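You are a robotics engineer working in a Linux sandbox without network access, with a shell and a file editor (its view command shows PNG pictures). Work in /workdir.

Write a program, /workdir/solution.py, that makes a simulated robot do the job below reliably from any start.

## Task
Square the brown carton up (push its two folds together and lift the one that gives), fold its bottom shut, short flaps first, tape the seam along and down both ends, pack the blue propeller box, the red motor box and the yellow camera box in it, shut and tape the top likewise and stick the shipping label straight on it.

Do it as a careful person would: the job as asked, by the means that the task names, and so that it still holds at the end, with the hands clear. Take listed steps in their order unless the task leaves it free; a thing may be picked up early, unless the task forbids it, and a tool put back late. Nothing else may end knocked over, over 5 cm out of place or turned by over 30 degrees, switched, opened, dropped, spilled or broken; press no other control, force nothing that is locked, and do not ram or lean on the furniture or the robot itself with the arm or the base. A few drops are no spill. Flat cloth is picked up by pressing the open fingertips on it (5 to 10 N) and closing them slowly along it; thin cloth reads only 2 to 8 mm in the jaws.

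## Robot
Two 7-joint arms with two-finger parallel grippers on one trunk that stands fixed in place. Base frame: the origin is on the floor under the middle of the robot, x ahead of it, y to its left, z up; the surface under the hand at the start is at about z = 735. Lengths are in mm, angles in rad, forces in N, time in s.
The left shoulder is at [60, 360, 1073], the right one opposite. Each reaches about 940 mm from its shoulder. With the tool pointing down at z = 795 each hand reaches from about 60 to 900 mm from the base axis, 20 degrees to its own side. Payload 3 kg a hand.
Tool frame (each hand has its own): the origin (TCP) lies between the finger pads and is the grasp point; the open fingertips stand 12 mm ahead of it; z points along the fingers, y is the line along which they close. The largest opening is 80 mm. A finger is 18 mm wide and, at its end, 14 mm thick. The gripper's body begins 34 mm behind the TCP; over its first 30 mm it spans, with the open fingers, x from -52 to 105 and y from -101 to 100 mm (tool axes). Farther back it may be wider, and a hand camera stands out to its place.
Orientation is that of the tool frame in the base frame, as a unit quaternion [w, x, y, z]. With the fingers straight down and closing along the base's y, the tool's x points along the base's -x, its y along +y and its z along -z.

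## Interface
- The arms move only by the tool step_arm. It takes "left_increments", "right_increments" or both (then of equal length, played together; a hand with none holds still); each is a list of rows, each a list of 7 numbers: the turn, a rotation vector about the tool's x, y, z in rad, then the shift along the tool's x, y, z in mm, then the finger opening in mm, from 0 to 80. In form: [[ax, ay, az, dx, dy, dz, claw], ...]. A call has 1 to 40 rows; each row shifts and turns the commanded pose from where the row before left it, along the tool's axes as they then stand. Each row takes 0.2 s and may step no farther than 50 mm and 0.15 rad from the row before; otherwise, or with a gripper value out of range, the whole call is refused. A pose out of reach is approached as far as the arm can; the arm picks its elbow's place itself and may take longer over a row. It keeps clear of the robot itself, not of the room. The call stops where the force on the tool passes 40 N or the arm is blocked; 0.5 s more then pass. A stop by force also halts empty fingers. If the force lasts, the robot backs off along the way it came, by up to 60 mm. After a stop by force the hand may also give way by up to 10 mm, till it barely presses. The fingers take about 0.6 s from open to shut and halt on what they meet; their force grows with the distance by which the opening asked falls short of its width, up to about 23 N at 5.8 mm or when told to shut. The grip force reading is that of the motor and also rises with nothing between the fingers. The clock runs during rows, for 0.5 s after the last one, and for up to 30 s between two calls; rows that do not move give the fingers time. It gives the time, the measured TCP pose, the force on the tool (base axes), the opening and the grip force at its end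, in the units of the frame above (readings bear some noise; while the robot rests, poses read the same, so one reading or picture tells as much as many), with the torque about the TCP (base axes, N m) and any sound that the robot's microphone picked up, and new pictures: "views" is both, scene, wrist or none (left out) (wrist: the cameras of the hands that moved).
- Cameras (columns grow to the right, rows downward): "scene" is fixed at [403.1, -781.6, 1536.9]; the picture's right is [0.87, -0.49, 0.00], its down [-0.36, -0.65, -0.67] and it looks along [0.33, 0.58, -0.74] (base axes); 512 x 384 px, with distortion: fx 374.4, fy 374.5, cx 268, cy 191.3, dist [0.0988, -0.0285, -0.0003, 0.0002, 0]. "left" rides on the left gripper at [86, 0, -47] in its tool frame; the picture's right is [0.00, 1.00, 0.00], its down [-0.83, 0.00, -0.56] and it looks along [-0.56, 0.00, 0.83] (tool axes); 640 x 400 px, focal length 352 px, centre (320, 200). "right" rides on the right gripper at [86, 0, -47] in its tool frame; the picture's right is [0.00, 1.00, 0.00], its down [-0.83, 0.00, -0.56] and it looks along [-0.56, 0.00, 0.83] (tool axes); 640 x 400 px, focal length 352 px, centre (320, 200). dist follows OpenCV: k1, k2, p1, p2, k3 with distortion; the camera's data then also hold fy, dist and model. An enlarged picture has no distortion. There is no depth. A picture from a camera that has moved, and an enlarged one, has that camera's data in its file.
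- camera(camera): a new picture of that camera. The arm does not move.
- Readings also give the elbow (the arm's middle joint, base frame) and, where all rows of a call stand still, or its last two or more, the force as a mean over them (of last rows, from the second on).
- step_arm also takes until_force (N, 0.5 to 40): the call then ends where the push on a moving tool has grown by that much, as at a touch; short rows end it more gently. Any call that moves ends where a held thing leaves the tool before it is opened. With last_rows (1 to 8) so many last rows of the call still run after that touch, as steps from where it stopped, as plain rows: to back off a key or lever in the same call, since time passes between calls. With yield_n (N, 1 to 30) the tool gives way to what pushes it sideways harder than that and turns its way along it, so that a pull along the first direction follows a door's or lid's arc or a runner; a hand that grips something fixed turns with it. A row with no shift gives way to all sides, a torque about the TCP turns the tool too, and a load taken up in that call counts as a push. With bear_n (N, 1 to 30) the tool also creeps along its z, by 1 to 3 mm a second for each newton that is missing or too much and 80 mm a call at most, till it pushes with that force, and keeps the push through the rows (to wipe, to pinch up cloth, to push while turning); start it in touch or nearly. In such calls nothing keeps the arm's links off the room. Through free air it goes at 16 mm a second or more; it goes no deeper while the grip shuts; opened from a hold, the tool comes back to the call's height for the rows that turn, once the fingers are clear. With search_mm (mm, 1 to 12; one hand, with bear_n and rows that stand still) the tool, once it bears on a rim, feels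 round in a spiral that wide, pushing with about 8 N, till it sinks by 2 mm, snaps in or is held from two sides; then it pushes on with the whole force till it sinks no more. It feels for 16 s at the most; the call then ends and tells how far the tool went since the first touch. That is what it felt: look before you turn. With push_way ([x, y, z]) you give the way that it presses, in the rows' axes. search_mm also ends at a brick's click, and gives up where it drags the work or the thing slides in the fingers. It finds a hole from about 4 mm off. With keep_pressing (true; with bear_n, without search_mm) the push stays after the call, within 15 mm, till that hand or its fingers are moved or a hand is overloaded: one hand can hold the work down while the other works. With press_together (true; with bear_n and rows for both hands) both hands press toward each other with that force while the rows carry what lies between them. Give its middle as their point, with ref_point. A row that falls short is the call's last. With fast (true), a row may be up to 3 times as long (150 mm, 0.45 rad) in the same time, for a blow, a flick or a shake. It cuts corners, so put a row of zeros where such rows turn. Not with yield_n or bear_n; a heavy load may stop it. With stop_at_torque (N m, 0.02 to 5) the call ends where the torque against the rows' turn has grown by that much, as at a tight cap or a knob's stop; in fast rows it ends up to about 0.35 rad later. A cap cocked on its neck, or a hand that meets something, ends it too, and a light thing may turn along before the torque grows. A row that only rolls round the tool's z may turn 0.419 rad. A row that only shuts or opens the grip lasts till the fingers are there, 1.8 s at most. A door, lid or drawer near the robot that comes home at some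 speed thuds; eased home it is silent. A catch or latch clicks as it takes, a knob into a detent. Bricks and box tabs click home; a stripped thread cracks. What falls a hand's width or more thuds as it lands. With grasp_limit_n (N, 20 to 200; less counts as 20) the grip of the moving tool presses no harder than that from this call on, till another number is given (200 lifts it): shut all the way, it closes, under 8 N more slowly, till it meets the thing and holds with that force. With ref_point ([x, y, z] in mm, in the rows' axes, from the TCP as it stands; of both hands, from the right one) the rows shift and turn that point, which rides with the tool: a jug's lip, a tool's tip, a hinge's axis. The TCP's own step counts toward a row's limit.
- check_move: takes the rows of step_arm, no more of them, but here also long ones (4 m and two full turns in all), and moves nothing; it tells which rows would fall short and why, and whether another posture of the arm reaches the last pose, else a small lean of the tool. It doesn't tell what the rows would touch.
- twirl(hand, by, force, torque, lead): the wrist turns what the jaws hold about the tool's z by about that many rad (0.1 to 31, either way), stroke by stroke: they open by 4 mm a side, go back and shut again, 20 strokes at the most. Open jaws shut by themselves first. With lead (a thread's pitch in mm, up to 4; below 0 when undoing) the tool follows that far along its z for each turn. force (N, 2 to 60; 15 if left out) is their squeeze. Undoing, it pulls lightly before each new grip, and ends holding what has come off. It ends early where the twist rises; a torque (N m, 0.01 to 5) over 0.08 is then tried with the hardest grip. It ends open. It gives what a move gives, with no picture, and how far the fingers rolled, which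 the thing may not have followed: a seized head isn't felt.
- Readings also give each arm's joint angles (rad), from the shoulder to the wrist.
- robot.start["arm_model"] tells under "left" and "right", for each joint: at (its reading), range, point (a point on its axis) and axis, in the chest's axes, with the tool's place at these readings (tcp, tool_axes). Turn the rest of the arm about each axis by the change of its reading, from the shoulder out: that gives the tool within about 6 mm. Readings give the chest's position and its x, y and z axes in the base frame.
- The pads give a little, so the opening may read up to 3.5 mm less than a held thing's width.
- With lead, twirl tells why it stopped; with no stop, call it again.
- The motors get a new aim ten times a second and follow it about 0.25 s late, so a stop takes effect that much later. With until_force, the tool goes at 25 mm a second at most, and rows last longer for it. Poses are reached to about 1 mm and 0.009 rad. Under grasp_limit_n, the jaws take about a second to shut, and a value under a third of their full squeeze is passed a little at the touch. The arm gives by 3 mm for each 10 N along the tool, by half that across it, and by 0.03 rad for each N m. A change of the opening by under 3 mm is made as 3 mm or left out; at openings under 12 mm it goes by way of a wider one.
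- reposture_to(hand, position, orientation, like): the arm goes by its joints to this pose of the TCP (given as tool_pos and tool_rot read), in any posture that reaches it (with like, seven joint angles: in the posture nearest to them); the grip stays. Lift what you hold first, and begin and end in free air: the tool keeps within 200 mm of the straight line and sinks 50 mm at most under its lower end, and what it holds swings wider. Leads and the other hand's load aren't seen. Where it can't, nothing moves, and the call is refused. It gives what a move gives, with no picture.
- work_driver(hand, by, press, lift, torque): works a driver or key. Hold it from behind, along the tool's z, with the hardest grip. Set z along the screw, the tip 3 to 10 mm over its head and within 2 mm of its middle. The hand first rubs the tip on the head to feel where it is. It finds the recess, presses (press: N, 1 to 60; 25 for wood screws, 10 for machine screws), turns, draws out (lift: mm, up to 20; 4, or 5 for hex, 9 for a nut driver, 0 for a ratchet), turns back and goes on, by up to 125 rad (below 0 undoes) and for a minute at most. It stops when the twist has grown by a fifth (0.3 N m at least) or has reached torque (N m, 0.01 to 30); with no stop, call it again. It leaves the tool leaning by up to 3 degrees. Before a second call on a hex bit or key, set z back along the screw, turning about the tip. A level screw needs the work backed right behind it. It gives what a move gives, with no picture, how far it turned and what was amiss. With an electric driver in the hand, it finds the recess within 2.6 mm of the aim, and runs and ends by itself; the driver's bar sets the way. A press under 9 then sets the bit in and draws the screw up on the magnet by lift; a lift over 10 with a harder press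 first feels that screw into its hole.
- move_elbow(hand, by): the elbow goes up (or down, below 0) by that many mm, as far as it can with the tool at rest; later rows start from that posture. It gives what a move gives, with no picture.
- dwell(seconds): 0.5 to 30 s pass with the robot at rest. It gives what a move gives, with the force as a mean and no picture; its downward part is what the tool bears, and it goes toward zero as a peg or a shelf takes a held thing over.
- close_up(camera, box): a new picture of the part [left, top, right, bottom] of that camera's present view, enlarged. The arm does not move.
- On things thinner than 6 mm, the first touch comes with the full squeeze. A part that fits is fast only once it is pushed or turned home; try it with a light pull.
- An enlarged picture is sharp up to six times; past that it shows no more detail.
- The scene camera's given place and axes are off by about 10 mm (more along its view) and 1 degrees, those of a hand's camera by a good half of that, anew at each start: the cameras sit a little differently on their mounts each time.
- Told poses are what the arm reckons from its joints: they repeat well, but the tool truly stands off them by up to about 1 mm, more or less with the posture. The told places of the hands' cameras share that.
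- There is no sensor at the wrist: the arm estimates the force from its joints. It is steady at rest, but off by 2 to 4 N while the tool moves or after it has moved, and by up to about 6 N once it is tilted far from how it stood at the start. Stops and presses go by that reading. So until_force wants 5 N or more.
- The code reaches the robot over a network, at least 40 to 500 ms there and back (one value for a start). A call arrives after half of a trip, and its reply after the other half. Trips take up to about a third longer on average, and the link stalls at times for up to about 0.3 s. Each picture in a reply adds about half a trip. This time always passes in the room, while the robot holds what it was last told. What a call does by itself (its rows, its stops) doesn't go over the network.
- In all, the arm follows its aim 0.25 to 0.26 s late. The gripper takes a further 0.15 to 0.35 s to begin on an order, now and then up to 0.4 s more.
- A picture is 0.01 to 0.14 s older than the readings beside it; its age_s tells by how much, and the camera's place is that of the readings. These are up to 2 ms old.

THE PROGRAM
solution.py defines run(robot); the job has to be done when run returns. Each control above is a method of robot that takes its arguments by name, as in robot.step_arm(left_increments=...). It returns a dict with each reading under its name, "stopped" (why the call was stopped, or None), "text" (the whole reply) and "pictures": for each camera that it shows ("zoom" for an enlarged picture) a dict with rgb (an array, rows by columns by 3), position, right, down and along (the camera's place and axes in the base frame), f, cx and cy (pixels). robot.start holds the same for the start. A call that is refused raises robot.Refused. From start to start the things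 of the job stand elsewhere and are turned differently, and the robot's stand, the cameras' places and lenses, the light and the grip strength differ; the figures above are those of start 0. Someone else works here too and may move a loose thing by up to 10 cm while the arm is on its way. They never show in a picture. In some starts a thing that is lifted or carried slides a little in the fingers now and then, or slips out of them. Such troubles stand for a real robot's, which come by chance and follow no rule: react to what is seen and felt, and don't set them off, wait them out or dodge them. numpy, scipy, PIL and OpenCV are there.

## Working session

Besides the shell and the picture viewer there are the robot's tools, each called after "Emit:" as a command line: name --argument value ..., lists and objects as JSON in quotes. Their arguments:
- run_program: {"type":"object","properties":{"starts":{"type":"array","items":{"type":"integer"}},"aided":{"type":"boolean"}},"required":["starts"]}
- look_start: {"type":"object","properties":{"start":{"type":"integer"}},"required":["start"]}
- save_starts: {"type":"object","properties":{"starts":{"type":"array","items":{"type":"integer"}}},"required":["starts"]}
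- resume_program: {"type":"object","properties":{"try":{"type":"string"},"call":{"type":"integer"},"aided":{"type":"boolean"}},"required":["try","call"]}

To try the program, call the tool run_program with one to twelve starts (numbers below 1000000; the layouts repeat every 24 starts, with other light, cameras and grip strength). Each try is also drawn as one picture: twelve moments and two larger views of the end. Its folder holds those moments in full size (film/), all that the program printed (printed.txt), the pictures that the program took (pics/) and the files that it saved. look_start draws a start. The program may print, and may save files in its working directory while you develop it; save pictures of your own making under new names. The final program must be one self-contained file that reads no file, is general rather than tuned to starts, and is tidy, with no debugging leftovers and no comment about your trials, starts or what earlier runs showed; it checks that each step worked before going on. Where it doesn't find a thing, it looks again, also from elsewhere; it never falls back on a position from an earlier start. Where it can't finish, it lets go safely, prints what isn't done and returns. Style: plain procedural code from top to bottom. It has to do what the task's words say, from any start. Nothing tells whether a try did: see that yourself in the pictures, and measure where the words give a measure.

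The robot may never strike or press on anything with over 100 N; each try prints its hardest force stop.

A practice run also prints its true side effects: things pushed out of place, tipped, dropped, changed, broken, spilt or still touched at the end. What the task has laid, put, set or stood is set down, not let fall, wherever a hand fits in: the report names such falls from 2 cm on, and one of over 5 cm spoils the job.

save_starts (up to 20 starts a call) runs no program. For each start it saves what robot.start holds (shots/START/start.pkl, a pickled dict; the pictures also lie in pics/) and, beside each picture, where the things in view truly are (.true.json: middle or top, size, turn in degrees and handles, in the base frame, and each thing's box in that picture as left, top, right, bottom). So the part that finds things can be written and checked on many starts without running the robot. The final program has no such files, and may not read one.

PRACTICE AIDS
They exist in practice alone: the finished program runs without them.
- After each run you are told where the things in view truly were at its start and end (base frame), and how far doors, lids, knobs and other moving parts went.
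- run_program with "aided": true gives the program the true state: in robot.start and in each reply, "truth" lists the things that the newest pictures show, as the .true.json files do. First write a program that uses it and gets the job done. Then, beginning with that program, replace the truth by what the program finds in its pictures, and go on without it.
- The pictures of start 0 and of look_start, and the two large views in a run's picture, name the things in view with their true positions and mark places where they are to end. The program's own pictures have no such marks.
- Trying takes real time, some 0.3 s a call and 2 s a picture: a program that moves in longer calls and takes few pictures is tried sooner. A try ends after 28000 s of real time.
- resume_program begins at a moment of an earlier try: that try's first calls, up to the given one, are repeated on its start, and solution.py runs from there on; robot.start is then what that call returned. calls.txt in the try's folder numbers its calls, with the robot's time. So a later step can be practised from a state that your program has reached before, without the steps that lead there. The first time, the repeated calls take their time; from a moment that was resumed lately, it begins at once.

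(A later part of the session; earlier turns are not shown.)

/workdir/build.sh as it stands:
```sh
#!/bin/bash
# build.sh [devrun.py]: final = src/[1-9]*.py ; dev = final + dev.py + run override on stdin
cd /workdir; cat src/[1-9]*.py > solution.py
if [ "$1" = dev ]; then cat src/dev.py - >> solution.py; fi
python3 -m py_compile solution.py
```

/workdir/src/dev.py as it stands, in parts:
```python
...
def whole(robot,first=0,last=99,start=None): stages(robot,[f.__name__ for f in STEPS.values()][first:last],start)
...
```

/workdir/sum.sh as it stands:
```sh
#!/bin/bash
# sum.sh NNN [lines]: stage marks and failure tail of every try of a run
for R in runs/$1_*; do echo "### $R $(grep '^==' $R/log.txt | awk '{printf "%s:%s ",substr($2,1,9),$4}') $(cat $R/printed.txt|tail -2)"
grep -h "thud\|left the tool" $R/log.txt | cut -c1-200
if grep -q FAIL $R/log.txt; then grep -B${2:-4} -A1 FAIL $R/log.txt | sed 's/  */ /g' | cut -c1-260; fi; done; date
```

Emit:
resume_program --try "096_start35" --call 254 --aided true

```text
start 35: the program ran to its end; ended at 939 s after 128 calls; force stops 0; side effects: none; picture: runs/097_start35/film.png
truly, at the start (base frame, mm): brown carton middle [768.0, -254.0, 737.0], turned -116.0 degrees; blue propeller box middle [788.0, 166.0, 750.0], turned 133.0 degrees; brown carton inside top [728.0, -234.0, 823.0], turned -116.0 degrees; red motor box middle [738.0, -37.0, 752.0], turned -7.0 degrees; yellow camera box middle [629.0, 122.0, 752.0], turned 58.0 degrees; shipping label middle [875.0, -15.0, 810.0], turned -113.0 degrees; brown carton back bottom flap middle [609.0, -365.0, 747.0], turned to 0.0 degrees (shut 90.0, open 0.0); brown carton right bottom flap middle [597.0, -398.0, 740.0], turned to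 -0.0 degrees (shut 90.0, open 0.0); brown carton front bottom flap middle [684.0, -212.0, 737.0], turned to 0.0 degrees (shut 90.0, open 0.0); brown carton back wall middle [693.0, -406.0, 747.0], turned to 178.0 degrees (shut 90.0, open 0.0); brown carton left bottom flap middle [703.0, -182.0, 744.0], turned to 0.0 degrees (shut 90.0, open 0.0); brown carton left wall middle [784.0, -222.0, 744.0], turned to 2.0 degrees (shut 90.0, open 0.0); brown carton back top flap middle [778.0, -448.0, 747.0], turned to 0.0 degrees (shut 90.0, open 0.0); brown carton front top flap middle [853.0, -295.0, 737.0], turned to 0.0 degrees (shut 90.0, open 0.0); brown carton left top flap middle [865.0, -262.0, 744.0], turned to 0.0 degrees (shut 90.0, open 0.0)
truly, at the end (base frame, mm): brown carton middle [658.0, -237.0, 787.0], turned 179.0 degrees; shipping label middle [659.0, -105.0, 840.0], turned -91.0 degrees; brown carton front top flap middle [659.0, -194.0, 838.0], turned to 90.3 degrees (shut 90.0, open 0.0)
truly, parts that move: brown carton back bottom flap turns from 90 (shut) to 0 (open) degrees: 0 at the start, -2.7 to 90.3 on the way, 90 at the end; brown carton right bottom flap turns from 90 (shut) to 0 (open) degrees: -0 at the start, -0 to 170.7 on the way, 89.8 at the end; brown carton front bottom flap turns from 90 (shut) to 0 (open) degrees: 0 at the start, 0 to 90.3 on the way, 90 at the end; brown carton back wall turns from 90 (shut) to 0 (open) degrees: 178 at the start, 87.7 to 178 on the way, 92.3 at the end; brown carton left bottom flap turns from 90 (shut) to 0 (open) degrees: 0 at the start, 0 to 169.6 on the way, 89.7 at the end; brown carton left wall turns from 90 (shut) to 0 (open) degrees: 2 at the start, 2 to 92.4 on the way, 87.7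 at the end; brown carton back top flap turns from 90 (shut) to 0 (open) degrees: 0 at the start, -95.9 to 90.4 on the way, 90.2 at the end; brown carton front top flap turns from 90 (shut) to 0 (open) degrees: 0 at the start, -95.4 to 90.3 on the way, 90.3 at the end
```

```bash
cd /workdir; ./sum.sh 097 10; head -16 runs/097_start35/log.txt | cut -c1-170
```

```text
### runs/097_start35 fold_top:289 tape_top:338 stick_lab:380 hands_cle:382  
#267 l(539,-69,813) e(0,1,0) F(-2,3,-1) g14 r(751,-167,812) e(1,0,-1) F(-1,-2,0) g15 [,0.,,0.9,0.4,1.3,-0.5,1.,-0.6] stopped in row 2 (left hand): the held thing left the tool; the commanded pose is n
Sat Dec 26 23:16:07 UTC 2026
#255 l(421,300,1090) e(1,0,0) F(-1,-1,-1) g80  
#256 r(568,-286,1103) e(0,0,0) F(-1,-1,-1) g80 [,1.2,-0.4,-1.1,2.2,-0.2,1.,-0.8]  
   look q0.79 n1 (644,-118,-25) err (-2,0,-1)
#258 r(568,-285,1103) e(0,0,0) F(-2,0,-1) g0 [,1.2,-0.4,-1.1,2.2,-0.2,1.,-0.8]  
#259 r(772,-176,1007) e(203,110,-95) F(0,-2,-1) g0 [,0.,,0.8,0.4,1.1,-0.4,1.4,-0.7]  
#260 l(501,-53,957) e(0,0,0) F(-1,-1,-2) g0 r(788,-184,956) e(1,0,-1) F(0,-2,-1) g0 [,0.,,0.9,0.4,1.1,-0.4,1.3,-0.7]  
#261 l(502,-53,909) e(0,0,0) F(-1,0,-1) g0 r(788,-184,909) e(1,-1,0) F(-1,-2,-1) g0 [,0.,,0.9,0.4,1.1,-0.4,1.3,-0.7]  
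#262 l(532,-67,852) e(2,-1,2) F(3,0,4) g80 r(758,-169,852) e(-1,1,2) F(-4,1,5) g80 [,0.,,0.9,0.4,1.3,-0.4,1.1,-0.6]  
#263 l(532,-67,814) e(1,0,1) F(-1,-1,5) g80 r(759,-170,816) e(0,1,2) F(-2,-1,4) g80 [,0.,,1.,,0.4,1.3,-0.5,1.1,-0.6]  
#264 l(535,-68,814) e(2,0,1) F(1,3,1) g60 r(754,-167,813) e(-1,2,0) F(-3,2,1) g60 [,0.,,1.,,0.4,1.3,-0.5,1.,-0.6]  
#265 l(537,-69,814) e(1,0,1) F(0,2,2) g41 r(752,-167,813) e(0,1,0) F(-4,-1,0) g40 [,0.,,0.9,0.4,1.3,-0.5,1.,-0.6]  
#266 l(540,-70,814) e(2,0,0) F(0,0,1) g26 r(750,-166,812) e(-1,1,-1) F(-4,0,0) g27 M-0.08 gf2 [,0.,,0.9,0.4,1.3,-0.5,1.,-0.6]  
#267 l(539,-69,813) e(0,1,0) F(-2,3,-1) g14 r(751,-167,812) e(1,0,-1) F(-1,-2,0) g15 [,0.,,0.9,0.4,1.3,-0.5,1.,-0.6] stopped in row 2 (left hand): the held thing left the
#268 l(517,-60,956) e(0,0,-1) F(0,1,-1) g70 r(771,-176,957) e(-1,0,0) F(-1,0,-2) g70 [,0.,,0.8,0.4,1.2,-0.4,1.3,-0.7]  
#269 l(421,300,1089) e(1,0,-1) F(-1,-1,0) g80  
#270 r(568,-286,1083) e(0,0,0) F(0,-2,-1) g80 [-0.3,-0.2,0.4,2.3,0.4,0.9,-1.3]  
```

```bash
cd /workdir; ./build.sh dev <<'E'
def run(robot): whole(robot)
E
python3 -c "
from PIL import Image
im=Image.open('runs/096_start24/film.png'); print(im.size)"; ls runs/096_start24/pics | tail -5; cat runs/096_start24/printed.txt | tail -3
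```

```text
(1280, 1000)
427_right.png
428_scene.json
428_scene.png
430_scene.json
430_scene.png
```

View /workdir/runs/096_start24/film.png

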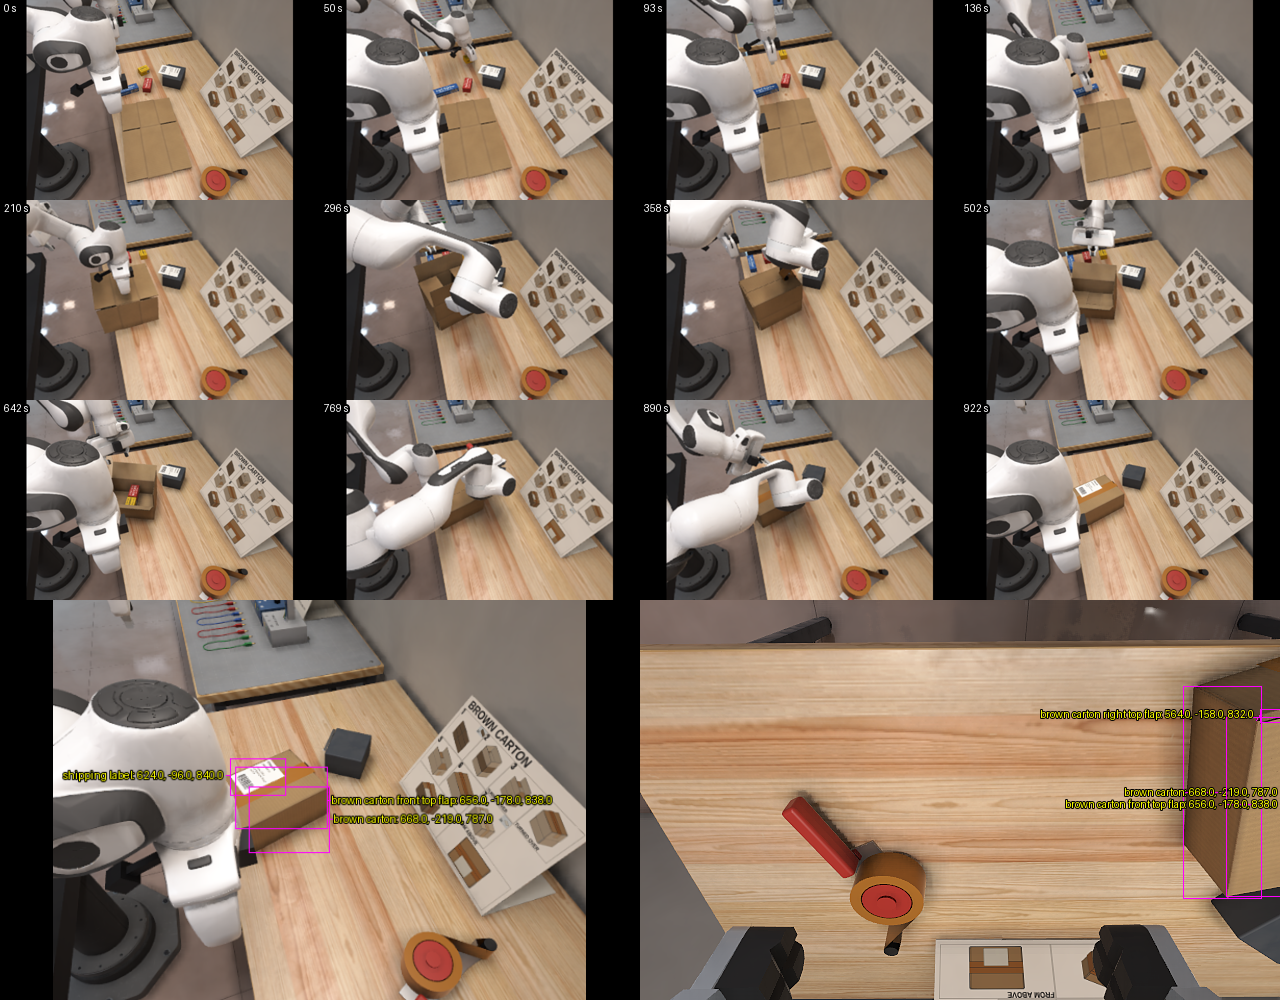

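Emit:
run_program --starts '[26,27,28,29,30,31,32,33,34,36,38,39]' --aided true

```text
start 26: the program ran to its end; ended at 864 s after 350 calls; force stops 0; side effects: none; picture: runs/098_start26/film.png
truly, at the start (base frame, mm): brown carton middle [644.0, -67.0, 737.0], turned -102.0 degrees; blue propeller box middle [605.0, 216.0, 750.0], turned -162.0 degrees; brown carton inside top [600.0, -58.0, 823.0], turned -102.0 degrees; red motor box middle [745.0, 240.0, 752.0], turned 98.0 degrees; yellow camera box middle [720.0, 127.0, 752.0], turned -100.0 degrees; shipping label middle [827.0, 158.0, 810.0], turned -86.0 degrees; brown carton back bottom flap middle [516.0, -213.0, 747.0], turned to 0.0 degrees (shut 90.0, open 0.0); brown carton right bottom flap middle [512.0, -248.0, 740.0], turned to -0.0 degrees (shut 90.0, open 0.0); brown carton back wall middle [607.0, -233.0, 747.0], turned to 178.0 degrees (shut 90.0, open 0.0); brown carton front bottom flap middle [552.0, -47.0, 737.0], turned to 0.0 degrees (shut 90.0, open 0.0); brown carton right wall middle [600.0, -268.0, 740.0], turned to 2.0 degrees (shut 90.0, open 0.0); brown carton left bottom flap middle [564.0, -14.0, 744.0], turned to 0.0 degrees (shut 90.0, open 0.0); brown carton left wall middle [651.0, -33.0, 744.0], turned to 2.0 degrees (shut 90.0, open 0.0); brown carton back top flap middle [699.0, -254.0, 747.0], turned to 0.0 degrees (shut 90.0, open 0.0); brown carton right top flap middle [687.0, -287.0, 740.0], turned to -0.0 degrees (shut 90.0, open 0.0); brown carton front top flap middle [735.0, -88.0, 737.0], turned to 0.0 degrees (shut 90.0, open 0.0)
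truly, at the end (base frame, mm): brown carton middle [636.0, -199.0, 787.0], turned -157.0 degrees; shipping label middle [583.0, -79.0, 840.0], turned -67.0 degrees; red tape gun middle [700.0, -520.0, 764.0], turned 10.0 degrees
truly, parts that move: brown carton back bottom flap turns from 90 (shut) to 0 (open) degrees: 0 at the start, -2.9 to 90.3 on the way, 90 at the end; brown carton right bottom flap turns from 90 (shut) to 0 (open) degrees: -0 at the start, -0 to 168.6 on the way, 89.7 at the end; brown carton back wall turns from 90 (shut) to 0 (open) degrees: 178 at the start, 87.4 to 178 on the way, 92.3 at the end; brown carton front bottom flap turns from 90 (shut) to 0 (open) degrees: 0 at the start, 0 to 90.3 on the way, 90 at the end; brown carton right wall turns from 90 (shut) to 0 (open) degrees: 2 at the start, 2 to 92.6 on the way, 87.7 at the end; brown carton left bottom flap turns from 90 (shut) to 0 (open) degrees: 0 at the start, 0 to 172 on the way, 89.7 at the end; brown carton left wall turns from 90 (shut) to 0 (open) degrees: 2 at the start, 2 to 92.6 on the way, 87.7 at the end; brown carton back top flap turns from 90 (shut) to 0 (open) degrees: 0 at the start, -95.9 to 90.4 on the way, 90.2 at the end

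start 27: the program ran to its end; ended at 401 s after 156 calls; force stops 0; side effects: none; picture: runs/098_start27/film.png
truly, at the start (base frame, mm): brown carton middle [714.0, -214.0, 737.0], turned -76.0 degrees; blue propeller box middle [715.0, 295.0, 750.0], turned -14.0 degrees; brown carton inside top [671.0, -225.0, 823.0], turned -76.0 degrees; red motor box middle [731.0, 94.0, 752.0], turned -92.0 degrees; yellow camera box middle [832.0, 205.0, 752.0], turned 123.0 degrees; shipping label middle [905.0, 75.0, 810.0], turned -80.0 degrees; brown carton left bottom flap middle [618.0, -203.0, 744.0], turned to 0.0 degrees (shut 90.0, open 0.0); brown carton front bottom flap middle [623.0, -238.0, 737.0], turned to 0.0 degrees (shut 90.0, open 0.0); brown carton back bottom flap middle [666.0, -402.0, 747.0], turned to 0.0 degrees (shut 90.0, open 0.0); brown carton left wall middle [705.0, -180.0, 744.0], turned to 2.0 degrees (shut 90.0, open 0.0); brown carton right bottom flap middle [678.0, -435.0, 740.0], turned to -0.0 degrees (shut 90.0, open 0.0); brown carton back wall middle [757.0, -379.0, 747.0], turned to 178.0 degrees (shut 90.0, open 0.0); brown carton left top flap middle [793.0, -158.0, 744.0], turned to 0.0 degrees (shut 90.0, open 0.0); brown carton front top flap middle [805.0, -191.0, 737.0], turned to 0.0 degrees (shut 90.0, open 0.0); brown carton back top flap middle [847.0, -355.0, 747.0], turned to 0.0 degrees (shut 90.0, open 0.0)
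truly, at the end (base frame, mm): brown carton middle [671.0, -185.0, 871.0], turned -2.0 degrees; blue propeller box middle [715.0, 295.0, 750.0], turned -14.0 degrees; brown carton inside top [673.0, -98.0, 916.0], turned -2.0 degrees; red motor box middle [759.0, 190.0, 752.0], turned 0.0 degrees; yellow camera box middle [640.0, 204.0, 752.0], turned 90.0 degrees; shipping label middle [905.0, 75.0, 810.0], turned -80.0 degrees; brown carton front bottom flap middle [671.0, -150.0, 948.0], turned to 53.4 degrees (shut 90.0, open 0.0)
truly, parts that move: brown carton left bottom flap turns from 90 (shut) to 0 (open) degrees: 0 at the start, 0 to 165.5 on the way, 89.8 at the end; brown carton front bottom flap turns from 90 (shut) to 0 (open) degrees: 0 at the start, 0 to 90.3 on the way, 53.4 at the end; brown carton back bottom flap turns from 90 (shut) to 0 (open) degrees: 0 at the start, -2.2 to 90.3 on the way, 53.4 at the end; brown carton left wall turns from 90 (shut) to 0 (open) degrees: 2 at the start, 2 to 92.7 on the way, 87.7 at the end; brown carton right bottom flap turns from 90 (shut) to 0 (open) degrees: -0 at the start, -0 to 172 on the way, 90 at the end; brown carton back wall turns from 90 (shut) to 0 (open) degrees: 178 at the start, 87.3 to 178 on the way, 92.3 at the end; brown carton left top flap turns from 90 (shut) to 0 (open) degrees: 0 at the start, 0 to 0 on the way, 0 at the end; brown carton front top flap turns from 90 (shut) to 0 (open) degrees: 0 at the start, 0 to 1.6 on the way, 0.7 at the end

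start 28: the program ran to its end; ended at 982 s after 347 calls; force stops 0; side effects: none; picture: runs/098_start28/film.png
truly, at the start (base frame, mm): brown carton middle [668.0, -87.0, 737.0], turned -97.0 degrees; blue propeller box middle [633.0, 307.0, 750.0], turned -3.0 degrees; brown carton inside top [623.0, -81.0, 823.0], turned -97.0 degrees; red motor box middle [739.0, 189.0, 752.0], turned 23.0 degrees; yellow camera box middle [583.0, 119.0, 752.0], turned 40.0 degrees; shipping label middle [889.0, 118.0, 810.0], turned -64.0 degrees; brown carton back bottom flap middle [554.0, -244.0, 747.0], turned to 0.0 degrees (shut 90.0, open 0.0); brown carton back wall middle [647.0, -255.0, 747.0], turned to 178.0 degrees (shut 90.0, open 0.0); brown carton front bottom flap middle [575.0, -75.0, 737.0], turned to 0.0 degrees (shut 90.0, open 0.0); brown carton left bottom flap middle [583.0, -41.0, 744.0], turned to 0.0 degrees (shut 90.0, open 0.0); brown carton back top flap middle [740.0, -267.0, 747.0], turned to 0.0 degrees (shut 90.0, open 0.0); brown carton left wall middle [672.0, -52.0, 744.0], turned to 2.0 degrees (shut 90.0, open 0.0); brown carton front top flap middle [761.0, -98.0, 737.0], turned to 0.0 degrees (shut 90.0, open 0.0); brown carton left top flap middle [761.0, -63.0, 744.0], turned to 0.0 degrees (shut 90.0, open 0.0)
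truly, at the end (base frame, mm): brown carton middle [661.0, -211.0, 787.0], turned -165.0 degrees; shipping label middle [622.0, -84.0, 840.0], turned -75.0 degrees; red tape gun middle [802.0, -518.0, 764.0], turned -7.0 degrees
truly, parts that move: brown carton back bottom flap turns from 90 (shut) to 0 (open) degrees: 0 at the start, -2.8 to 90.3 on the way, 90 at the end; brown carton back wall turns from 90 (shut) to 0 (open) degrees: 178 at the start, 86.9 to 178 on the way, 92.3 at the end; brown carton front bottom flap turns from 90 (shut) to 0 (open) degrees: 0 at the start, 0 to 90.3 on the way, 90 at the end; brown carton left bottom flap turns from 90 (shut) to 0 (open) degrees: 0 at the start, 0 to 172 on the way, 89.8 at the end; brown carton back top flap turns from 90 (shut) to 0 (open) degrees: 0 at the start, -95.8 to 90.4 on the way, 90.2 at the end; brown carton left wall turns from 90 (shut) to 0 (open) degrees: 2 at the start, 2 to 93.1 on the way, 87.7 at the end; brown carton front top flap turns from 90 (shut) to 0 (open) degrees: 0 at the start, -95.7 to 90.4 on the way, 90.3 at the end; brown carton left top flap turns from 90 (shut) to 0 (open) degrees: 0 at the start, 0 to 162.5 on the way, 92.1 at the end

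start 29: the program ran to its end; ended at 364 s after 129 calls; force stops 1, the hardest at 40 N; side effects: none; picture: runs/098_start29/film.png
truly, at the start (base frame, mm): brown carton middle [770.0, -228.0, 737.0], turned -95.0 degrees; blue propeller box middle [734.0, 2.0, 750.0], turned -73.0 degrees; brown carton inside top [725.0, -224.0, 823.0], turned -95.0 degrees; red motor box middle [630.0, 151.0, 752.0], turned -101.0 degrees; yellow camera box middle [588.0, 17.0, 752.0], turned 58.0 degrees; shipping label middle [846.0, 39.0, 810.0], turned -103.0 degrees; brown carton back bottom flap middle [660.0, -388.0, 747.0], turned to 0.0 degrees (shut 90.0, open 0.0); brown carton back wall middle [754.0, -397.0, 747.0], turned to 178.0 degrees (shut 90.0, open 0.0); brown carton front bottom flap middle [676.0, -219.0, 737.0], turned to 0.0 degrees (shut 90.0, open 0.0); brown carton left bottom flap middle [684.0, -185.0, 744.0], turned to 0.0 degrees (shut 90.0, open 0.0); brown carton back top flap middle [847.0, -406.0, 747.0], turned to 0.0 degrees (shut 90.0, open 0.0); brown carton left wall middle [773.0, -193.0, 744.0], turned to 2.0 degrees (shut 90.0, open 0.0); label feeder middle [871.0, 33.0, 772.0], turned -103.0 degrees
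truly, at the end (base frame, mm): brown carton middle [651.0, -235.0, 871.0], turned 15.0 degrees; blue propeller box middle [736.0, 268.0, 750.0], turned 0.0 degrees; brown carton inside top [628.0, -152.0, 916.0], turned 15.0 degrees; red motor box middle [630.0, 151.0, 752.0], turned -101.0 degrees; shipping label middle [846.0, 39.0, 810.0], turned -102.0 degrees; brown carton front bottom flap middle [642.0, -202.0, 948.0], turned to 53.3 degrees (shut 90.0, open 0.0); brown carton left bottom flap middle [555.0, -173.0, 918.0], turned to 89.8 degrees (shut 90.0, open 0.0); brown carton left wall middle [513.0, -183.0, 871.0], turned to 87.7 degrees (shut 90.0, open 0.0); brown carton front top flap middle [651.0, -235.0, 778.0], turned to 0.8 degrees (shut 90.0, open 0.0)
truly, parts that move: brown carton back bottom flap turns from 90 (shut) to 0 (open) degrees: 0 at the start, -2.8 to 90.3 on the way, 53.4 at the end; brown carton back wall turns from 90 (shut) to 0 (open) degrees: 178 at the start, 88.1 to 178 on the way, 92.3 at the end; brown carton front bottom flap turns from 90 (shut) to 0 (open) degrees: 0 at the start, 0 to 90.3 on the way, 53.3 at the end; brown carton left bottom flap turns from 90 (shut) to 0 (open) degrees: 0 at the start, 0 to 166 on the way, 89.8 at the end; brown carton back top flap turns from 90 (shut) to 0 (open) degrees: 0 at the start, -0.5 to 1.3 on the way, 1.3 at the end; brown carton left wall turns from 90 (shut) to 0 (open) degrees: 2 at the start, 2 to 91.9 on the way, 87.7 at the end; brown carton right bottom flap turns from 90 (shut) to 0 (open) degrees: -0 at the start, -0 to 172 on the way, 90.2 at the end; brown carton front top flap turns from 90 (shut) to 0 (open) degrees: 0 at the start, 0 to 1.5 on the way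, 0.8 at the end

start 30: the program ran to its end; ended at 956 s after 372 calls; force stops 0; side effects: none; picture: runs/098_start30/film.png
truly, at the start (base frame, mm): brown carton middle [662.0, -179.0, 737.0], turned -77.0 degrees; blue propeller box middle [734.0, 244.0, 750.0], turned 18.0 degrees; brown carton inside top [619.0, -189.0, 823.0], turned -77.0 degrees; red motor box middle [624.0, 128.0, 752.0], turned 19.0 degrees; yellow camera box middle [570.0, 34.0, 752.0], turned 71.0 degrees; shipping label middle [797.0, 54.0, 810.0], turned -66.0 degrees; brown carton left bottom flap middle [567.0, -165.0, 744.0], turned to 0.0 degrees (shut 90.0, open 0.0); brown carton front bottom flap middle [571.0, -200.0, 737.0], turned to 0.0 degrees (shut 90.0, open 0.0); brown carton left wall middle [654.0, -145.0, 744.0], turned to 2.0 degrees (shut 90.0, open 0.0); brown carton back bottom flap middle [609.0, -365.0, 747.0], turned to 0.0 degrees (shut 90.0, open 0.0); label feeder middle [821.0, 65.0, 772.0], turned -66.0 degrees; brown carton right bottom flap middle [620.0, -399.0, 740.0], turned to -0.0 degrees (shut 90.0, open 0.0); brown carton back wall middle [700.0, -344.0, 747.0], turned to 178.0 degrees (shut 90.0, open 0.0); brown carton left top flap middle [742.0, -125.0, 744.0], turned to 0.0 degrees (shut 90.0, open 0.0); brown carton front top flap middle [754.0, -158.0, 737.0], turned to 0.0 degrees (shut 90.0, open 0.0); brown carton right wall middle [708.0, -379.0, 740.0], turned to 2.0 degrees (shut 90.0, open 0.0)
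truly, at the end (base frame, mm): brown carton middle [651.0, -269.0, 787.0], turned -172.0 degrees; shipping label middle [627.0, -142.0, 840.0], turned -82.0 degrees; red tape gun middle [705.0, -561.0, 764.0], turned 7.0 degrees; brown carton front top flap middle [645.0, -226.0, 838.0], turned to 90.3 degrees (shut 90.0, open 0.0); brown carton right top flap middle [557.0, -193.0, 832.0], turned to 93.0 degrees (shut 90.0, open 0.0); brown carton right wall middle [515.0, -200.0, 787.0], turned to 87.7 degrees (shut 90.0, open 0.0)
truly, parts that move: brown carton left bottom flap turns from 90 (shut) to 0 (open) degrees: 0 at the start, 0 to 170.9 on the way, 89.7 at the end; brown carton front bottom flap turns from 90 (shut) to 0 (open) degrees: 0 at the start, 0 to 90.3 on the way, 90 at the end; brown carton left wall turns from 90 (shut) to 0 (open) degrees: 2 at the start, 2 to 92 on the way, 87.7 at the end; brown carton back bottom flap turns from 90 (shut) to 0 (open) degrees: 0 at the start, -2.8 to 90.3 on the way, 90 at the end; brown carton right bottom flap turns from 90 (shut) to 0 (open) degrees: -0 at the start, -0 to 170.7 on the way, 89.7 at the end; brown carton back wall turns from 90 (shut) to 0 (open) degrees: 178 at the start, 88 to 178 on the way, 92.3 at the end; brown carton left top flap turns from 90 (shut) to 0 (open) degrees: 0 at the start, 0 to 162.2 on the way, 93.2 at the end; brown carton front top flap turns from 90 (shut) to 0 (open) degrees: 0 at the start, -96.4 to 90.4 on the way, 90.3 at the end

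start 31: the program ran to its end; ended at 887 s after 357 calls; force stops 0; side effects: none; picture: runs/098_start31/film.png
truly, at the start (base frame, mm): brown carton middle [761.0, -243.0, 737.0], turned -94.0 degrees; blue propeller box middle [628.0, 91.0, 750.0], turned 17.0 degrees; brown carton inside top [716.0, -239.0, 823.0], turned -94.0 degrees; red motor box middle [591.0, -53.0, 752.0], turned -67.0 degrees; yellow camera box middle [647.0, 246.0, 752.0], turned -56.0 degrees; shipping label middle [820.0, 94.0, 810.0], turned -98.0 degrees; brown carton back bottom flap middle [654.0, -405.0, 747.0], turned to 0.0 degrees (shut 90.0, open 0.0); brown carton front bottom flap middle [667.0, -235.0, 737.0], turned to 0.0 degrees (shut 90.0, open 0.0); brown carton left bottom flap middle [674.0, -201.0, 744.0], turned to 0.0 degrees (shut 90.0, open 0.0); brown carton right bottom flap middle [655.0, -440.0, 740.0], turned to -0.0 degrees (shut 90.0, open 0.0); brown carton back wall middle [748.0, -412.0, 747.0], turned to 178.0 degrees (shut 90.0, open 0.0); brown carton left wall middle [763.0, -208.0, 744.0], turned to 2.0 degrees (shut 90.0, open 0.0); label feeder middle [846.0, 90.0, 772.0], turned -98.0 degrees
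truly, at the end (base frame, mm): brown carton middle [664.0, -220.0, 787.0], turned -163.0 degrees; shipping label middle [634.0, -88.0, 840.0], turned -74.0 degrees; red tape gun middle [702.0, -641.0, 764.0], turned -11.0 degrees; brown carton front top flap middle [651.0, -178.0, 838.0], turned to 90.3 degrees (shut 90.0, open 0.0); brown carton right top flap middle [559.0, -159.0, 832.0], turned to 93.2 degrees (shut 90.0, open 0.0)
truly, parts that move: brown carton back bottom flap turns from 90 (shut) to 0 (open) degrees: 0 at the start, -2.8 to 90.3 on the way, 90 at the end; brown carton front bottom flap turns from 90 (shut) to 0 (open) degrees: 0 at the start, 0 to 90.3 on the way, 90 at the end; brown carton left bottom flap turns from 90 (shut) to 0 (open) degrees: 0 at the start, 0 to 167.7 on the way, 89.7 at the end; brown carton right bottom flap turns from 90 (shut) to 0 (open) degrees: -0 at the start, -0 to 172 on the way, 89.7 at the end; brown carton back wall turns from 90 (shut) to 0 (open) degrees: 178 at the start, 88.7 to 178 on the way, 92.3 at the end; brown carton left wall turns from 90 (shut) to 0 (open) degrees: 2 at the start, 2 to 91.3 on the way, 87.7 at the end; brown carton back top flap turns from 90 (shut) to 0 (open) degrees: 0 at the start, -95.2 to 90.4 on the way, 90.2 at the end; brown carton front top flap turns from 90 (shut) to 0 (open) degrees: 0 at the start, -96.4 to 90.3 on the way, 90.3 at the end

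start 32: the program ran to its end; ended at 850 s after 326 calls; force stops 0; side effects: none; picture: runs/098_start32/film.png
truly, at the start (base frame, mm): brown carton middle [705.0, -70.0, 737.0], turned -90.0 degrees; blue propeller box middle [747.0, 333.0, 750.0], turned 92.0 degrees; brown carton inside top [660.0, -70.0, 823.0], turned -90.0 degrees; red motor box middle [651.0, 280.0, 752.0], turned -178.0 degrees; yellow camera box middle [554.0, 326.0, 752.0], turned -17.0 degrees; shipping label middle [805.0, 185.0, 810.0], turned -90.0 degrees; brown carton front bottom flap middle [611.0, -70.0, 737.0], turned to 0.0 degrees (shut 90.0, open 0.0); brown carton left bottom flap middle [615.0, -35.0, 744.0], turned to 0.0 degrees (shut 90.0, open 0.0); brown carton back bottom flap middle [611.0, -240.0, 747.0], turned to 0.0 degrees (shut 90.0, open 0.0); brown carton left wall middle [705.0, -35.0, 744.0], turned to 2.0 degrees (shut 90.0, open 0.0); brown carton back wall middle [705.0, -240.0, 747.0], turned to 178.0 degrees (shut 90.0, open 0.0); brown carton left top flap middle [795.0, -35.0, 744.0], turned to 0.0 degrees (shut 90.0, open 0.0); brown carton front top flap middle [799.0, -70.0, 737.0], turned to 0.0 degrees (shut 90.0, open 0.0); brown carton back top flap middle [799.0, -240.0, 747.0], turned to 0.0 degrees (shut 90.0, open 0.0)
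truly, at the end (base frame, mm): brown carton middle [660.0, -211.0, 787.0], turned -165.0 degrees; shipping label middle [623.0, -85.0, 840.0], turned -75.0 degrees; red tape gun middle [721.0, -489.0, 764.0], turned 3.0 degrees
truly, parts that move: brown carton front bottom flap turns from 90 (shut) to 0 (open) degrees: 0 at the start, 0 to 90.3 on the way, 90 at the end; brown carton left bottom flap turns from 90 (shut) to 0 (open) degrees: 0 at the start, 0 to 166.5 on the way, 89.7 at the end; brown carton back bottom flap turns from 90 (shut) to 0 (open) degrees: 0 at the start, -2.7 to 90.3 on the way, 90 at the end; brown carton left wall turns from 90 (shut) to 0 (open) degrees: 2 at the start, 2 to 93.6 on the way, 87.7 at the end; brown carton back wall turns from 90 (shut) to 0 (open) degrees: 178 at the start, 86.4 to 178 on the way, 92.3 at the end; brown carton left top flap turns from 90 (shut) to 0 (open) degrees: 0 at the start, 0 to 164.7 on the way, 93.7 at the end; brown carton front top flap turns from 90 (shut) to 0 (open) degrees: 0 at the start, -96.2 to 90.4 on the way, 90.3 at the end; brown carton back top flap turns from 90 (shut) to 0 (open) degrees: 0 at the start, -95.4 to 90.4 on the way, 90.2 at the end

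start 33: the program ran to its end; ended at 838 s after 339 calls; force stops 0; side effects: none; picture: runs/098_start33/film.png
truly, at the start (base frame, mm): brown carton middle [673.0, -100.0, 737.0], turned -67.0 degrees; blue propeller box middle [635.0, 159.0, 750.0], turned -178.0 degrees; brown carton inside top [632.0, -117.0, 823.0], turned -67.0 degrees; red motor box middle [725.0, 86.0, 752.0], turned -168.0 degrees; yellow camera box middle [760.0, 256.0, 752.0], turned -148.0 degrees; shipping label middle [831.0, 68.0, 810.0], turned -101.0 degrees; brown carton back bottom flap middle [652.0, -293.0, 747.0], turned to 0.0 degrees (shut 90.0, open 0.0); brown carton right bottom flap middle [670.0, -324.0, 740.0], turned to -0.0 degrees (shut 90.0, open 0.0); brown carton front bottom flap middle [587.0, -136.0, 737.0], turned to 0.0 degrees (shut 90.0, open 0.0); brown carton back wall middle [739.0, -256.0, 747.0], turned to 178.0 degrees (shut 90.0, open 0.0); brown carton left bottom flap middle [577.0, -102.0, 744.0], turned to 0.0 degrees (shut 90.0, open 0.0); brown carton right wall middle [753.0, -289.0, 740.0], turned to 2.0 degrees (shut 90.0, open 0.0); brown carton left wall middle [659.0, -67.0, 744.0], turned to 2.0 degrees (shut 90.0, open 0.0); brown carton back top flap middle [825.0, -220.0, 747.0], turned to 0.0 degrees (shut 90.0, open 0.0); brown carton front top flap middle [760.0, -63.0, 737.0], turned to 0.0 degrees (shut 90.0, open 0.0); brown carton left top flap middle [742.0, -33.0, 744.0], turned to 0.0 degrees (shut 90.0, open 0.0)
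truly, at the end (base frame, mm): brown carton middle [663.0, -220.0, 787.0], turned -164.0 degrees; shipping label middle [621.0, -97.0, 840.0], turned -74.0 degrees; brown carton front top flap middle [651.0, -179.0, 838.0], turned to 90.3 degrees (shut 90.0, open 0.0); brown carton right top flap middle [560.0, -158.0, 832.0], turned to 93.1 degrees (shut 90.0, open 0.0)
truly, parts that move: brown carton back bottom flap turns from 90 (shut) to 0 (open) degrees: 0 at the start, -2.8 to 90.3 on the way, 90 at the end; brown carton right bottom flap turns from 90 (shut) to 0 (open) degrees: -0 at the start, -0 to 172 on the way, 89.7 at the end; brown carton front bottom flap turns from 90 (shut) to 0 (open) degrees: 0 at the start, 0 to 90.3 on the way, 90 at the end; brown carton back wall turns from 90 (shut) to 0 (open) degrees: 178 at the start, 87.4 to 178 on the way, 92.3 at the end; brown carton left bottom flap turns from 90 (shut) to 0 (open) degrees: 0 at the start, 0 to 166.5 on the way, 89.7 at the end; brown carton right wall turns from 90 (shut) to 0 (open) degrees: 2 at the start, 2 to 92.6 on the way, 87.7 at the end; brown carton left wall turns from 90 (shut) to 0 (open) degrees: 2 at the start, 2 to 92.6 on the way, 87.7 at the end; brown carton back top flap turns from 90 (shut) to 0 (open) degrees: 0 at the start, -96.2 to 90.4 on the way, 90.2 at the end

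start 34: the program ran to its end; ended at 930 s after 337 calls; force stops 0; side effects: none; picture: runs/098_start34/film.png
truly, at the start (base frame, mm): brown carton middle [644.0, -124.0, 737.0], turned -97.0 degrees; blue propeller box middle [600.0, 280.0, 750.0], turned -41.0 degrees; brown carton inside top [600.0, -119.0, 823.0], turned -97.0 degrees; red motor box middle [602.0, 73.0, 752.0], turned 123.0 degrees; yellow camera box middle [514.0, 61.0, 752.0], turned -106.0 degrees; shipping label middle [790.0, 82.0, 810.0], turned -96.0 degrees; brown carton back wall middle [624.0, -293.0, 747.0], turned to 178.0 degrees (shut 90.0, open 0.0); brown carton back bottom flap middle [531.0, -282.0, 747.0], turned to 0.0 degrees (shut 90.0, open 0.0); brown carton back top flap middle [718.0, -304.0, 747.0], turned to 0.0 degrees (shut 90.0, open 0.0); brown carton front bottom flap middle [551.0, -113.0, 737.0], turned to 0.0 degrees (shut 90.0, open 0.0); brown carton left wall middle [648.0, -89.0, 744.0], turned to 2.0 degrees (shut 90.0, open 0.0); brown carton left bottom flap middle [559.0, -79.0, 744.0], turned to 0.0 degrees (shut 90.0, open 0.0); brown carton front top flap middle [737.0, -135.0, 737.0], turned to 0.0 degrees (shut 90.0, open 0.0); red tape gun middle [738.0, -514.0, 764.0], turned 6.0 degrees; brown carton left top flap middle [737.0, -100.0, 744.0], turned to 0.0 degrees (shut 90.0, open 0.0); label feeder middle [816.0, 79.0, 772.0], turned -96.0 degrees
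truly, at the end (base frame, mm): brown carton middle [559.0, -194.0, 787.0], turned 157.0 degrees; red motor box middle [605.0, -76.0, 786.0], turned -113.0 degrees; yellow camera box middle [659.0, 372.0, 752.0], turned 0.0 degrees; shipping label middle [790.0, 82.0, 810.0], turned -96.0 degrees; brown carton front top flap middle [546.0, -224.0, 867.0], turned to -48.5 degrees (shut 90.0, open 0.0); red tape gun middle [739.0, -512.0, 764.0], turned 7.0 degrees; brown carton right top flap middle [478.0, -65.0, 877.0], turned to -0.0 degrees (shut 90.0, open 0.0); brown carton back top flap middle [634.0, -2.0, 867.0], turned to -48.3 degrees (shut 90.0, open 0.0)
truly, parts that move: brown carton back wall turns from 90 (shut) to 0 (open) degrees: 178 at the start, 87.5 to 178 on the way, 92.3 at the end; brown carton back bottom flap turns from 90 (shut) to 0 (open) degrees: 0 at the start, -2.8 to 90.3 on the way, 90 at the end; brown carton back top flap turns from 90 (shut) to 0 (open) degrees: 0 at the start, -96.3 to 1.6 on the way, -48.3 at the end; brown carton front bottom flap turns from 90 (shut) to 0 (open) degrees: 0 at the start, 0 to 90.3 on the way, 90.1 at the end; brown carton left wall turns from 90 (shut) to 0 (open) degrees: 2 at the start, 2 to 92.5 on the way, 87.7 at the end; brown carton left bottom flap turns from 90 (shut) to 0 (open) degrees: 0 at the start, 0 to 172 on the way, 89.8 at the end; brown carton front top flap turns from 90 (shut) to 0 (open) degrees: 0 at the start, -96.8 to 2.7 on the way, -48.5 at the end; brown carton left top flap turns from 90 (shut) to 0 (open) degrees: 0 at the start, 0 to 0 on the way, 0 at the end

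start 36: the program ran to its end; ended at 1114 s after 373 calls; force stops 0; side effects: none; picture: runs/098_start36/film.png
truly, at the start (base frame, mm): brown carton middle [652.0, -280.0, 737.0], turned -102.0 degrees; blue propeller box middle [628.0, 103.0, 750.0], turned 33.0 degrees; brown carton inside top [608.0, -270.0, 823.0], turned -102.0 degrees; red motor box middle [564.0, 0.0, 752.0], turned 4.0 degrees; yellow camera box middle [672.0, -52.0, 752.0], turned -147.0 degrees; shipping label middle [809.0, -38.0, 810.0], turned -74.0 degrees; brown carton front bottom flap middle [560.0, -260.0, 737.0], turned to 0.0 degrees (shut 90.0, open 0.0); brown carton back bottom flap middle [525.0, -426.0, 747.0], turned to 0.0 degrees (shut 90.0, open 0.0); brown carton left bottom flap middle [571.0, -227.0, 744.0], turned to 0.0 degrees (shut 90.0, open 0.0); brown carton right bottom flap middle [521.0, -462.0, 740.0], turned to -0.0 degrees (shut 90.0, open 0.0); brown carton back wall middle [616.0, -446.0, 747.0], turned to 178.0 degrees (shut 90.0, open 0.0); brown carton left wall middle [659.0, -245.0, 744.0], turned to 2.0 degrees (shut 90.0, open 0.0); brown carton right wall middle [609.0, -480.0, 740.0], turned to 2.0 degrees (shut 90.0, open 0.0); brown carton front top flap middle [744.0, -299.0, 737.0], turned to 0.0 degrees (shut 90.0, open 0.0); brown carton left top flap middle [747.0, -264.0, 744.0], turned to 0.0 degrees (shut 90.0, open 0.0); brown carton back top flap middle [708.0, -465.0, 747.0], turned to 0.0 degrees (shut 90.0, open 0.0)
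truly, at the end (base frame, mm): brown carton middle [573.0, -330.0, 787.0], turned -178.0 degrees; shipping label middle [615.0, -198.0, 840.0], turned -88.0 degrees; brown carton front top flap middle [572.0, -287.0, 838.0], turned to 90.3 degrees (shut 90.0, open 0.0); brown carton right top flap middle [488.0, -245.0, 832.0], turned to 93.3 degrees (shut 90.0, open 0.0); red tape gun middle [663.0, -667.0, 764.0], turned -6.0 degrees; brown carton left top flap middle [646.0, -242.0, 831.0], turned to 94.1 degrees (shut 90.0, open 0.0); brown carton back top flap middle [562.0, -200.0, 838.0], turned to 90.2 degrees (shut 90.0, open 0.0); brown carton right wall middle [445.0, -248.0, 787.0], turned to 87.7 degrees (shut 90.0, open 0.0); brown carton left wall middle [689.0, -239.0, 787.0], turned to 87.7 degrees (shut 90.0, open 0.0)
truly, parts that move: brown carton front bottom flap turns from 90 (shut) to 0 (open) degrees: 0 at the start, 0 to 90.3 on the way, 90 at the end; brown carton back bottom flap turns from 90 (shut) to 0 (open) degrees: 0 at the start, -2.8 to 90.3 on the way, 90 at the end; brown carton left bottom flap turns from 90 (shut) to 0 (open) degrees: 0 at the start, 0 to 172 on the way, 89.7 at the end; brown carton right bottom flap turns from 90 (shut) to 0 (open) degrees: -0 at the start, -0 to 169.8 on the way, 89.7 at the end; brown carton back wall turns from 90 (shut) to 0 (open) degrees: 178 at the start, 87.7 to 178 on the way, 92.3 at the end; brown carton left wall turns from 90 (shut) to 0 (open) degrees: 2 at the start, 2 to 92.3 on the way, 87.7 at the end; brown carton right wall turns from 90 (shut) to 0 (open) degrees: 2 at the start, 2 to 92.3 on the way, 87.7 at the end; brown carton front top flap turns from 90 (shut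) to 0 (open) degrees: 0 at the start, -96.5 to 90.4 on the way, 90.3 at the end

start 38: the program ran to its end; ended at 932 s after 372 calls; force stops 0; side effects: none; picture: runs/098_start38/film.png
truly, at the start (base frame, mm): brown carton middle [670.0, -109.0, 737.0], turned -82.0 degrees; blue propeller box middle [717.0, 350.0, 750.0], turned -14.0 degrees; brown carton inside top [626.0, -115.0, 823.0], turned -82.0 degrees; red motor box middle [773.0, 227.0, 752.0], turned -104.0 degrees; yellow camera box middle [685.0, 93.0, 752.0], turned 79.0 degrees; shipping label middle [869.0, 242.0, 810.0], turned -99.0 degrees; brown carton back bottom flap middle [599.0, -290.0, 747.0], turned to 0.0 degrees (shut 90.0, open 0.0); brown carton back wall middle [692.0, -278.0, 747.0], turned to 178.0 degrees (shut 90.0, open 0.0); brown carton back top flap middle [785.0, -266.0, 747.0], turned to 0.0 degrees (shut 90.0, open 0.0); brown carton front bottom flap middle [577.0, -122.0, 737.0], turned to 0.0 degrees (shut 90.0, open 0.0); brown carton left bottom flap middle [576.0, -86.0, 744.0], turned to 0.0 degrees (shut 90.0, open 0.0); brown carton left wall middle [665.0, -75.0, 744.0], turned to 2.0 degrees (shut 90.0, open 0.0); brown carton front top flap middle [763.0, -97.0, 737.0], turned to 0.0 degrees (shut 90.0, open 0.0); brown carton left top flap middle [755.0, -63.0, 744.0], turned to 0.0 degrees (shut 90.0, open 0.0); red tape gun middle [816.0, -506.0, 764.0], turned 9.0 degrees
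truly, at the end (base frame, mm): brown carton middle [699.0, -168.0, 787.0], turned -178.0 degrees; shipping label middle [694.0, -39.0, 840.0], turned -89.0 degrees
truly, parts that move: brown carton back bottom flap turns from 90 (shut) to 0 (open) degrees: 0 at the start, -2.7 to 90.3 on the way, 90 at the end; brown carton back wall turns from 90 (shut) to 0 (open) degrees: 178 at the start, 88 to 178 on the way, 92.3 at the end; brown carton back top flap turns from 90 (shut) to 0 (open) degrees: 0 at the start, -96.1 to 90.4 on the way, 90.2 at the end; brown carton front bottom flap turns from 90 (shut) to 0 (open) degrees: 0 at the start, 0 to 90.3 on the way, 90 at the end; brown carton left bottom flap turns from 90 (shut) to 0 (open) degrees: 0 at the start, 0 to 166.5 on the way, 89.7 at the end; brown carton left wall turns from 90 (shut) to 0 (open) degrees: 2 at the start, 2 to 92 on the way, 87.7 at the end; brown carton front top flap turns from 90 (shut) to 0 (open) degrees: 0 at the start, -96.7 to 90.4 on the way, 90.3 at the end; brown carton left top flap turns from 90 (shut) to 0 (open) degrees: 0 at the start, 0 to 162.8 on the way, 92.5 at the end

start 39: the program ran to its end; ended at 956 s after 359 calls; force stops 0; side effects: none; picture: runs/098_start39/film.png
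truly, at the start (base frame, mm): brown carton middle [755.0, -220.0, 737.0], turned -90.0 degrees; blue propeller box middle [728.0, 207.0, 750.0], turned 57.0 degrees; brown carton inside top [710.0, -220.0, 823.0], turned -90.0 degrees; red motor box middle [734.0, -30.0, 752.0], turned 20.0 degrees; yellow camera box middle [643.0, -22.0, 752.0], turned -180.0 degrees; shipping label middle [855.0, 35.0, 810.0], turned -90.0 degrees; brown carton left bottom flap middle [665.0, -185.0, 744.0], turned to 0.0 degrees (shut 90.0, open 0.0); brown carton front bottom flap middle [661.0, -220.0, 737.0], turned to 0.0 degrees (shut 90.0, open 0.0); brown carton back bottom flap middle [661.0, -390.0, 747.0], turned to 0.0 degrees (shut 90.0, open 0.0); brown carton left wall middle [755.0, -185.0, 744.0], turned to 2.0 degrees (shut 90.0, open 0.0); brown carton right bottom flap middle [665.0, -425.0, 740.0], turned to -0.0 degrees (shut 90.0, open 0.0); brown carton back wall middle [755.0, -390.0, 747.0], turned to 178.0 degrees (shut 90.0, open 0.0); label feeder middle [881.0, 35.0, 772.0], turned -90.0 degrees
truly, at the end (base frame, mm): brown carton middle [689.0, -232.0, 787.0], turned -170.0 degrees; shipping label middle [662.0, -103.0, 840.0], turned -80.0 degrees; red tape gun middle [773.0, -637.0, 764.0], turned 5.0 degrees; brown carton front top flap middle [681.0, -189.0, 838.0], turned to 90.3 degrees (shut 90.0, open 0.0); brown carton right top flap middle [593.0, -159.0, 832.0], turned to 93.3 degrees (shut 90.0, open 0.0)
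truly, parts that move: brown carton left bottom flap turns from 90 (shut) to 0 (open) degrees: 0 at the start, 0 to 169.3 on the way, 89.7 at the end; brown carton front bottom flap turns from 90 (shut) to 0 (open) degrees: 0 at the start, 0 to 90.3 on the way, 90 at the end; brown carton back bottom flap turns from 90 (shut) to 0 (open) degrees: 0 at the start, -2.7 to 90.3 on the way, 90 at the end; brown carton left wall turns from 90 (shut) to 0 (open) degrees: 2 at the start, 2 to 92.8 on the way, 87.7 at the end; brown carton right bottom flap turns from 90 (shut) to 0 (open) degrees: -0 at the start, -0 to 172 on the way, 89.7 at the end; brown carton back wall turns from 90 (shut) to 0 (open) degrees: 178 at the start, 87.2 to 178 on the way, 92.3 at the end; brown carton back top flap turns from 90 (shut) to 0 (open) degrees: 0 at the start, -95.9 to 90.4 on the way, 90.2 at the end; brown carton front top flap turns from 90 (shut) to 0 (open) degrees: 0 at the start, -96.9 to 90.4 on the way, 90.3 at the end
```

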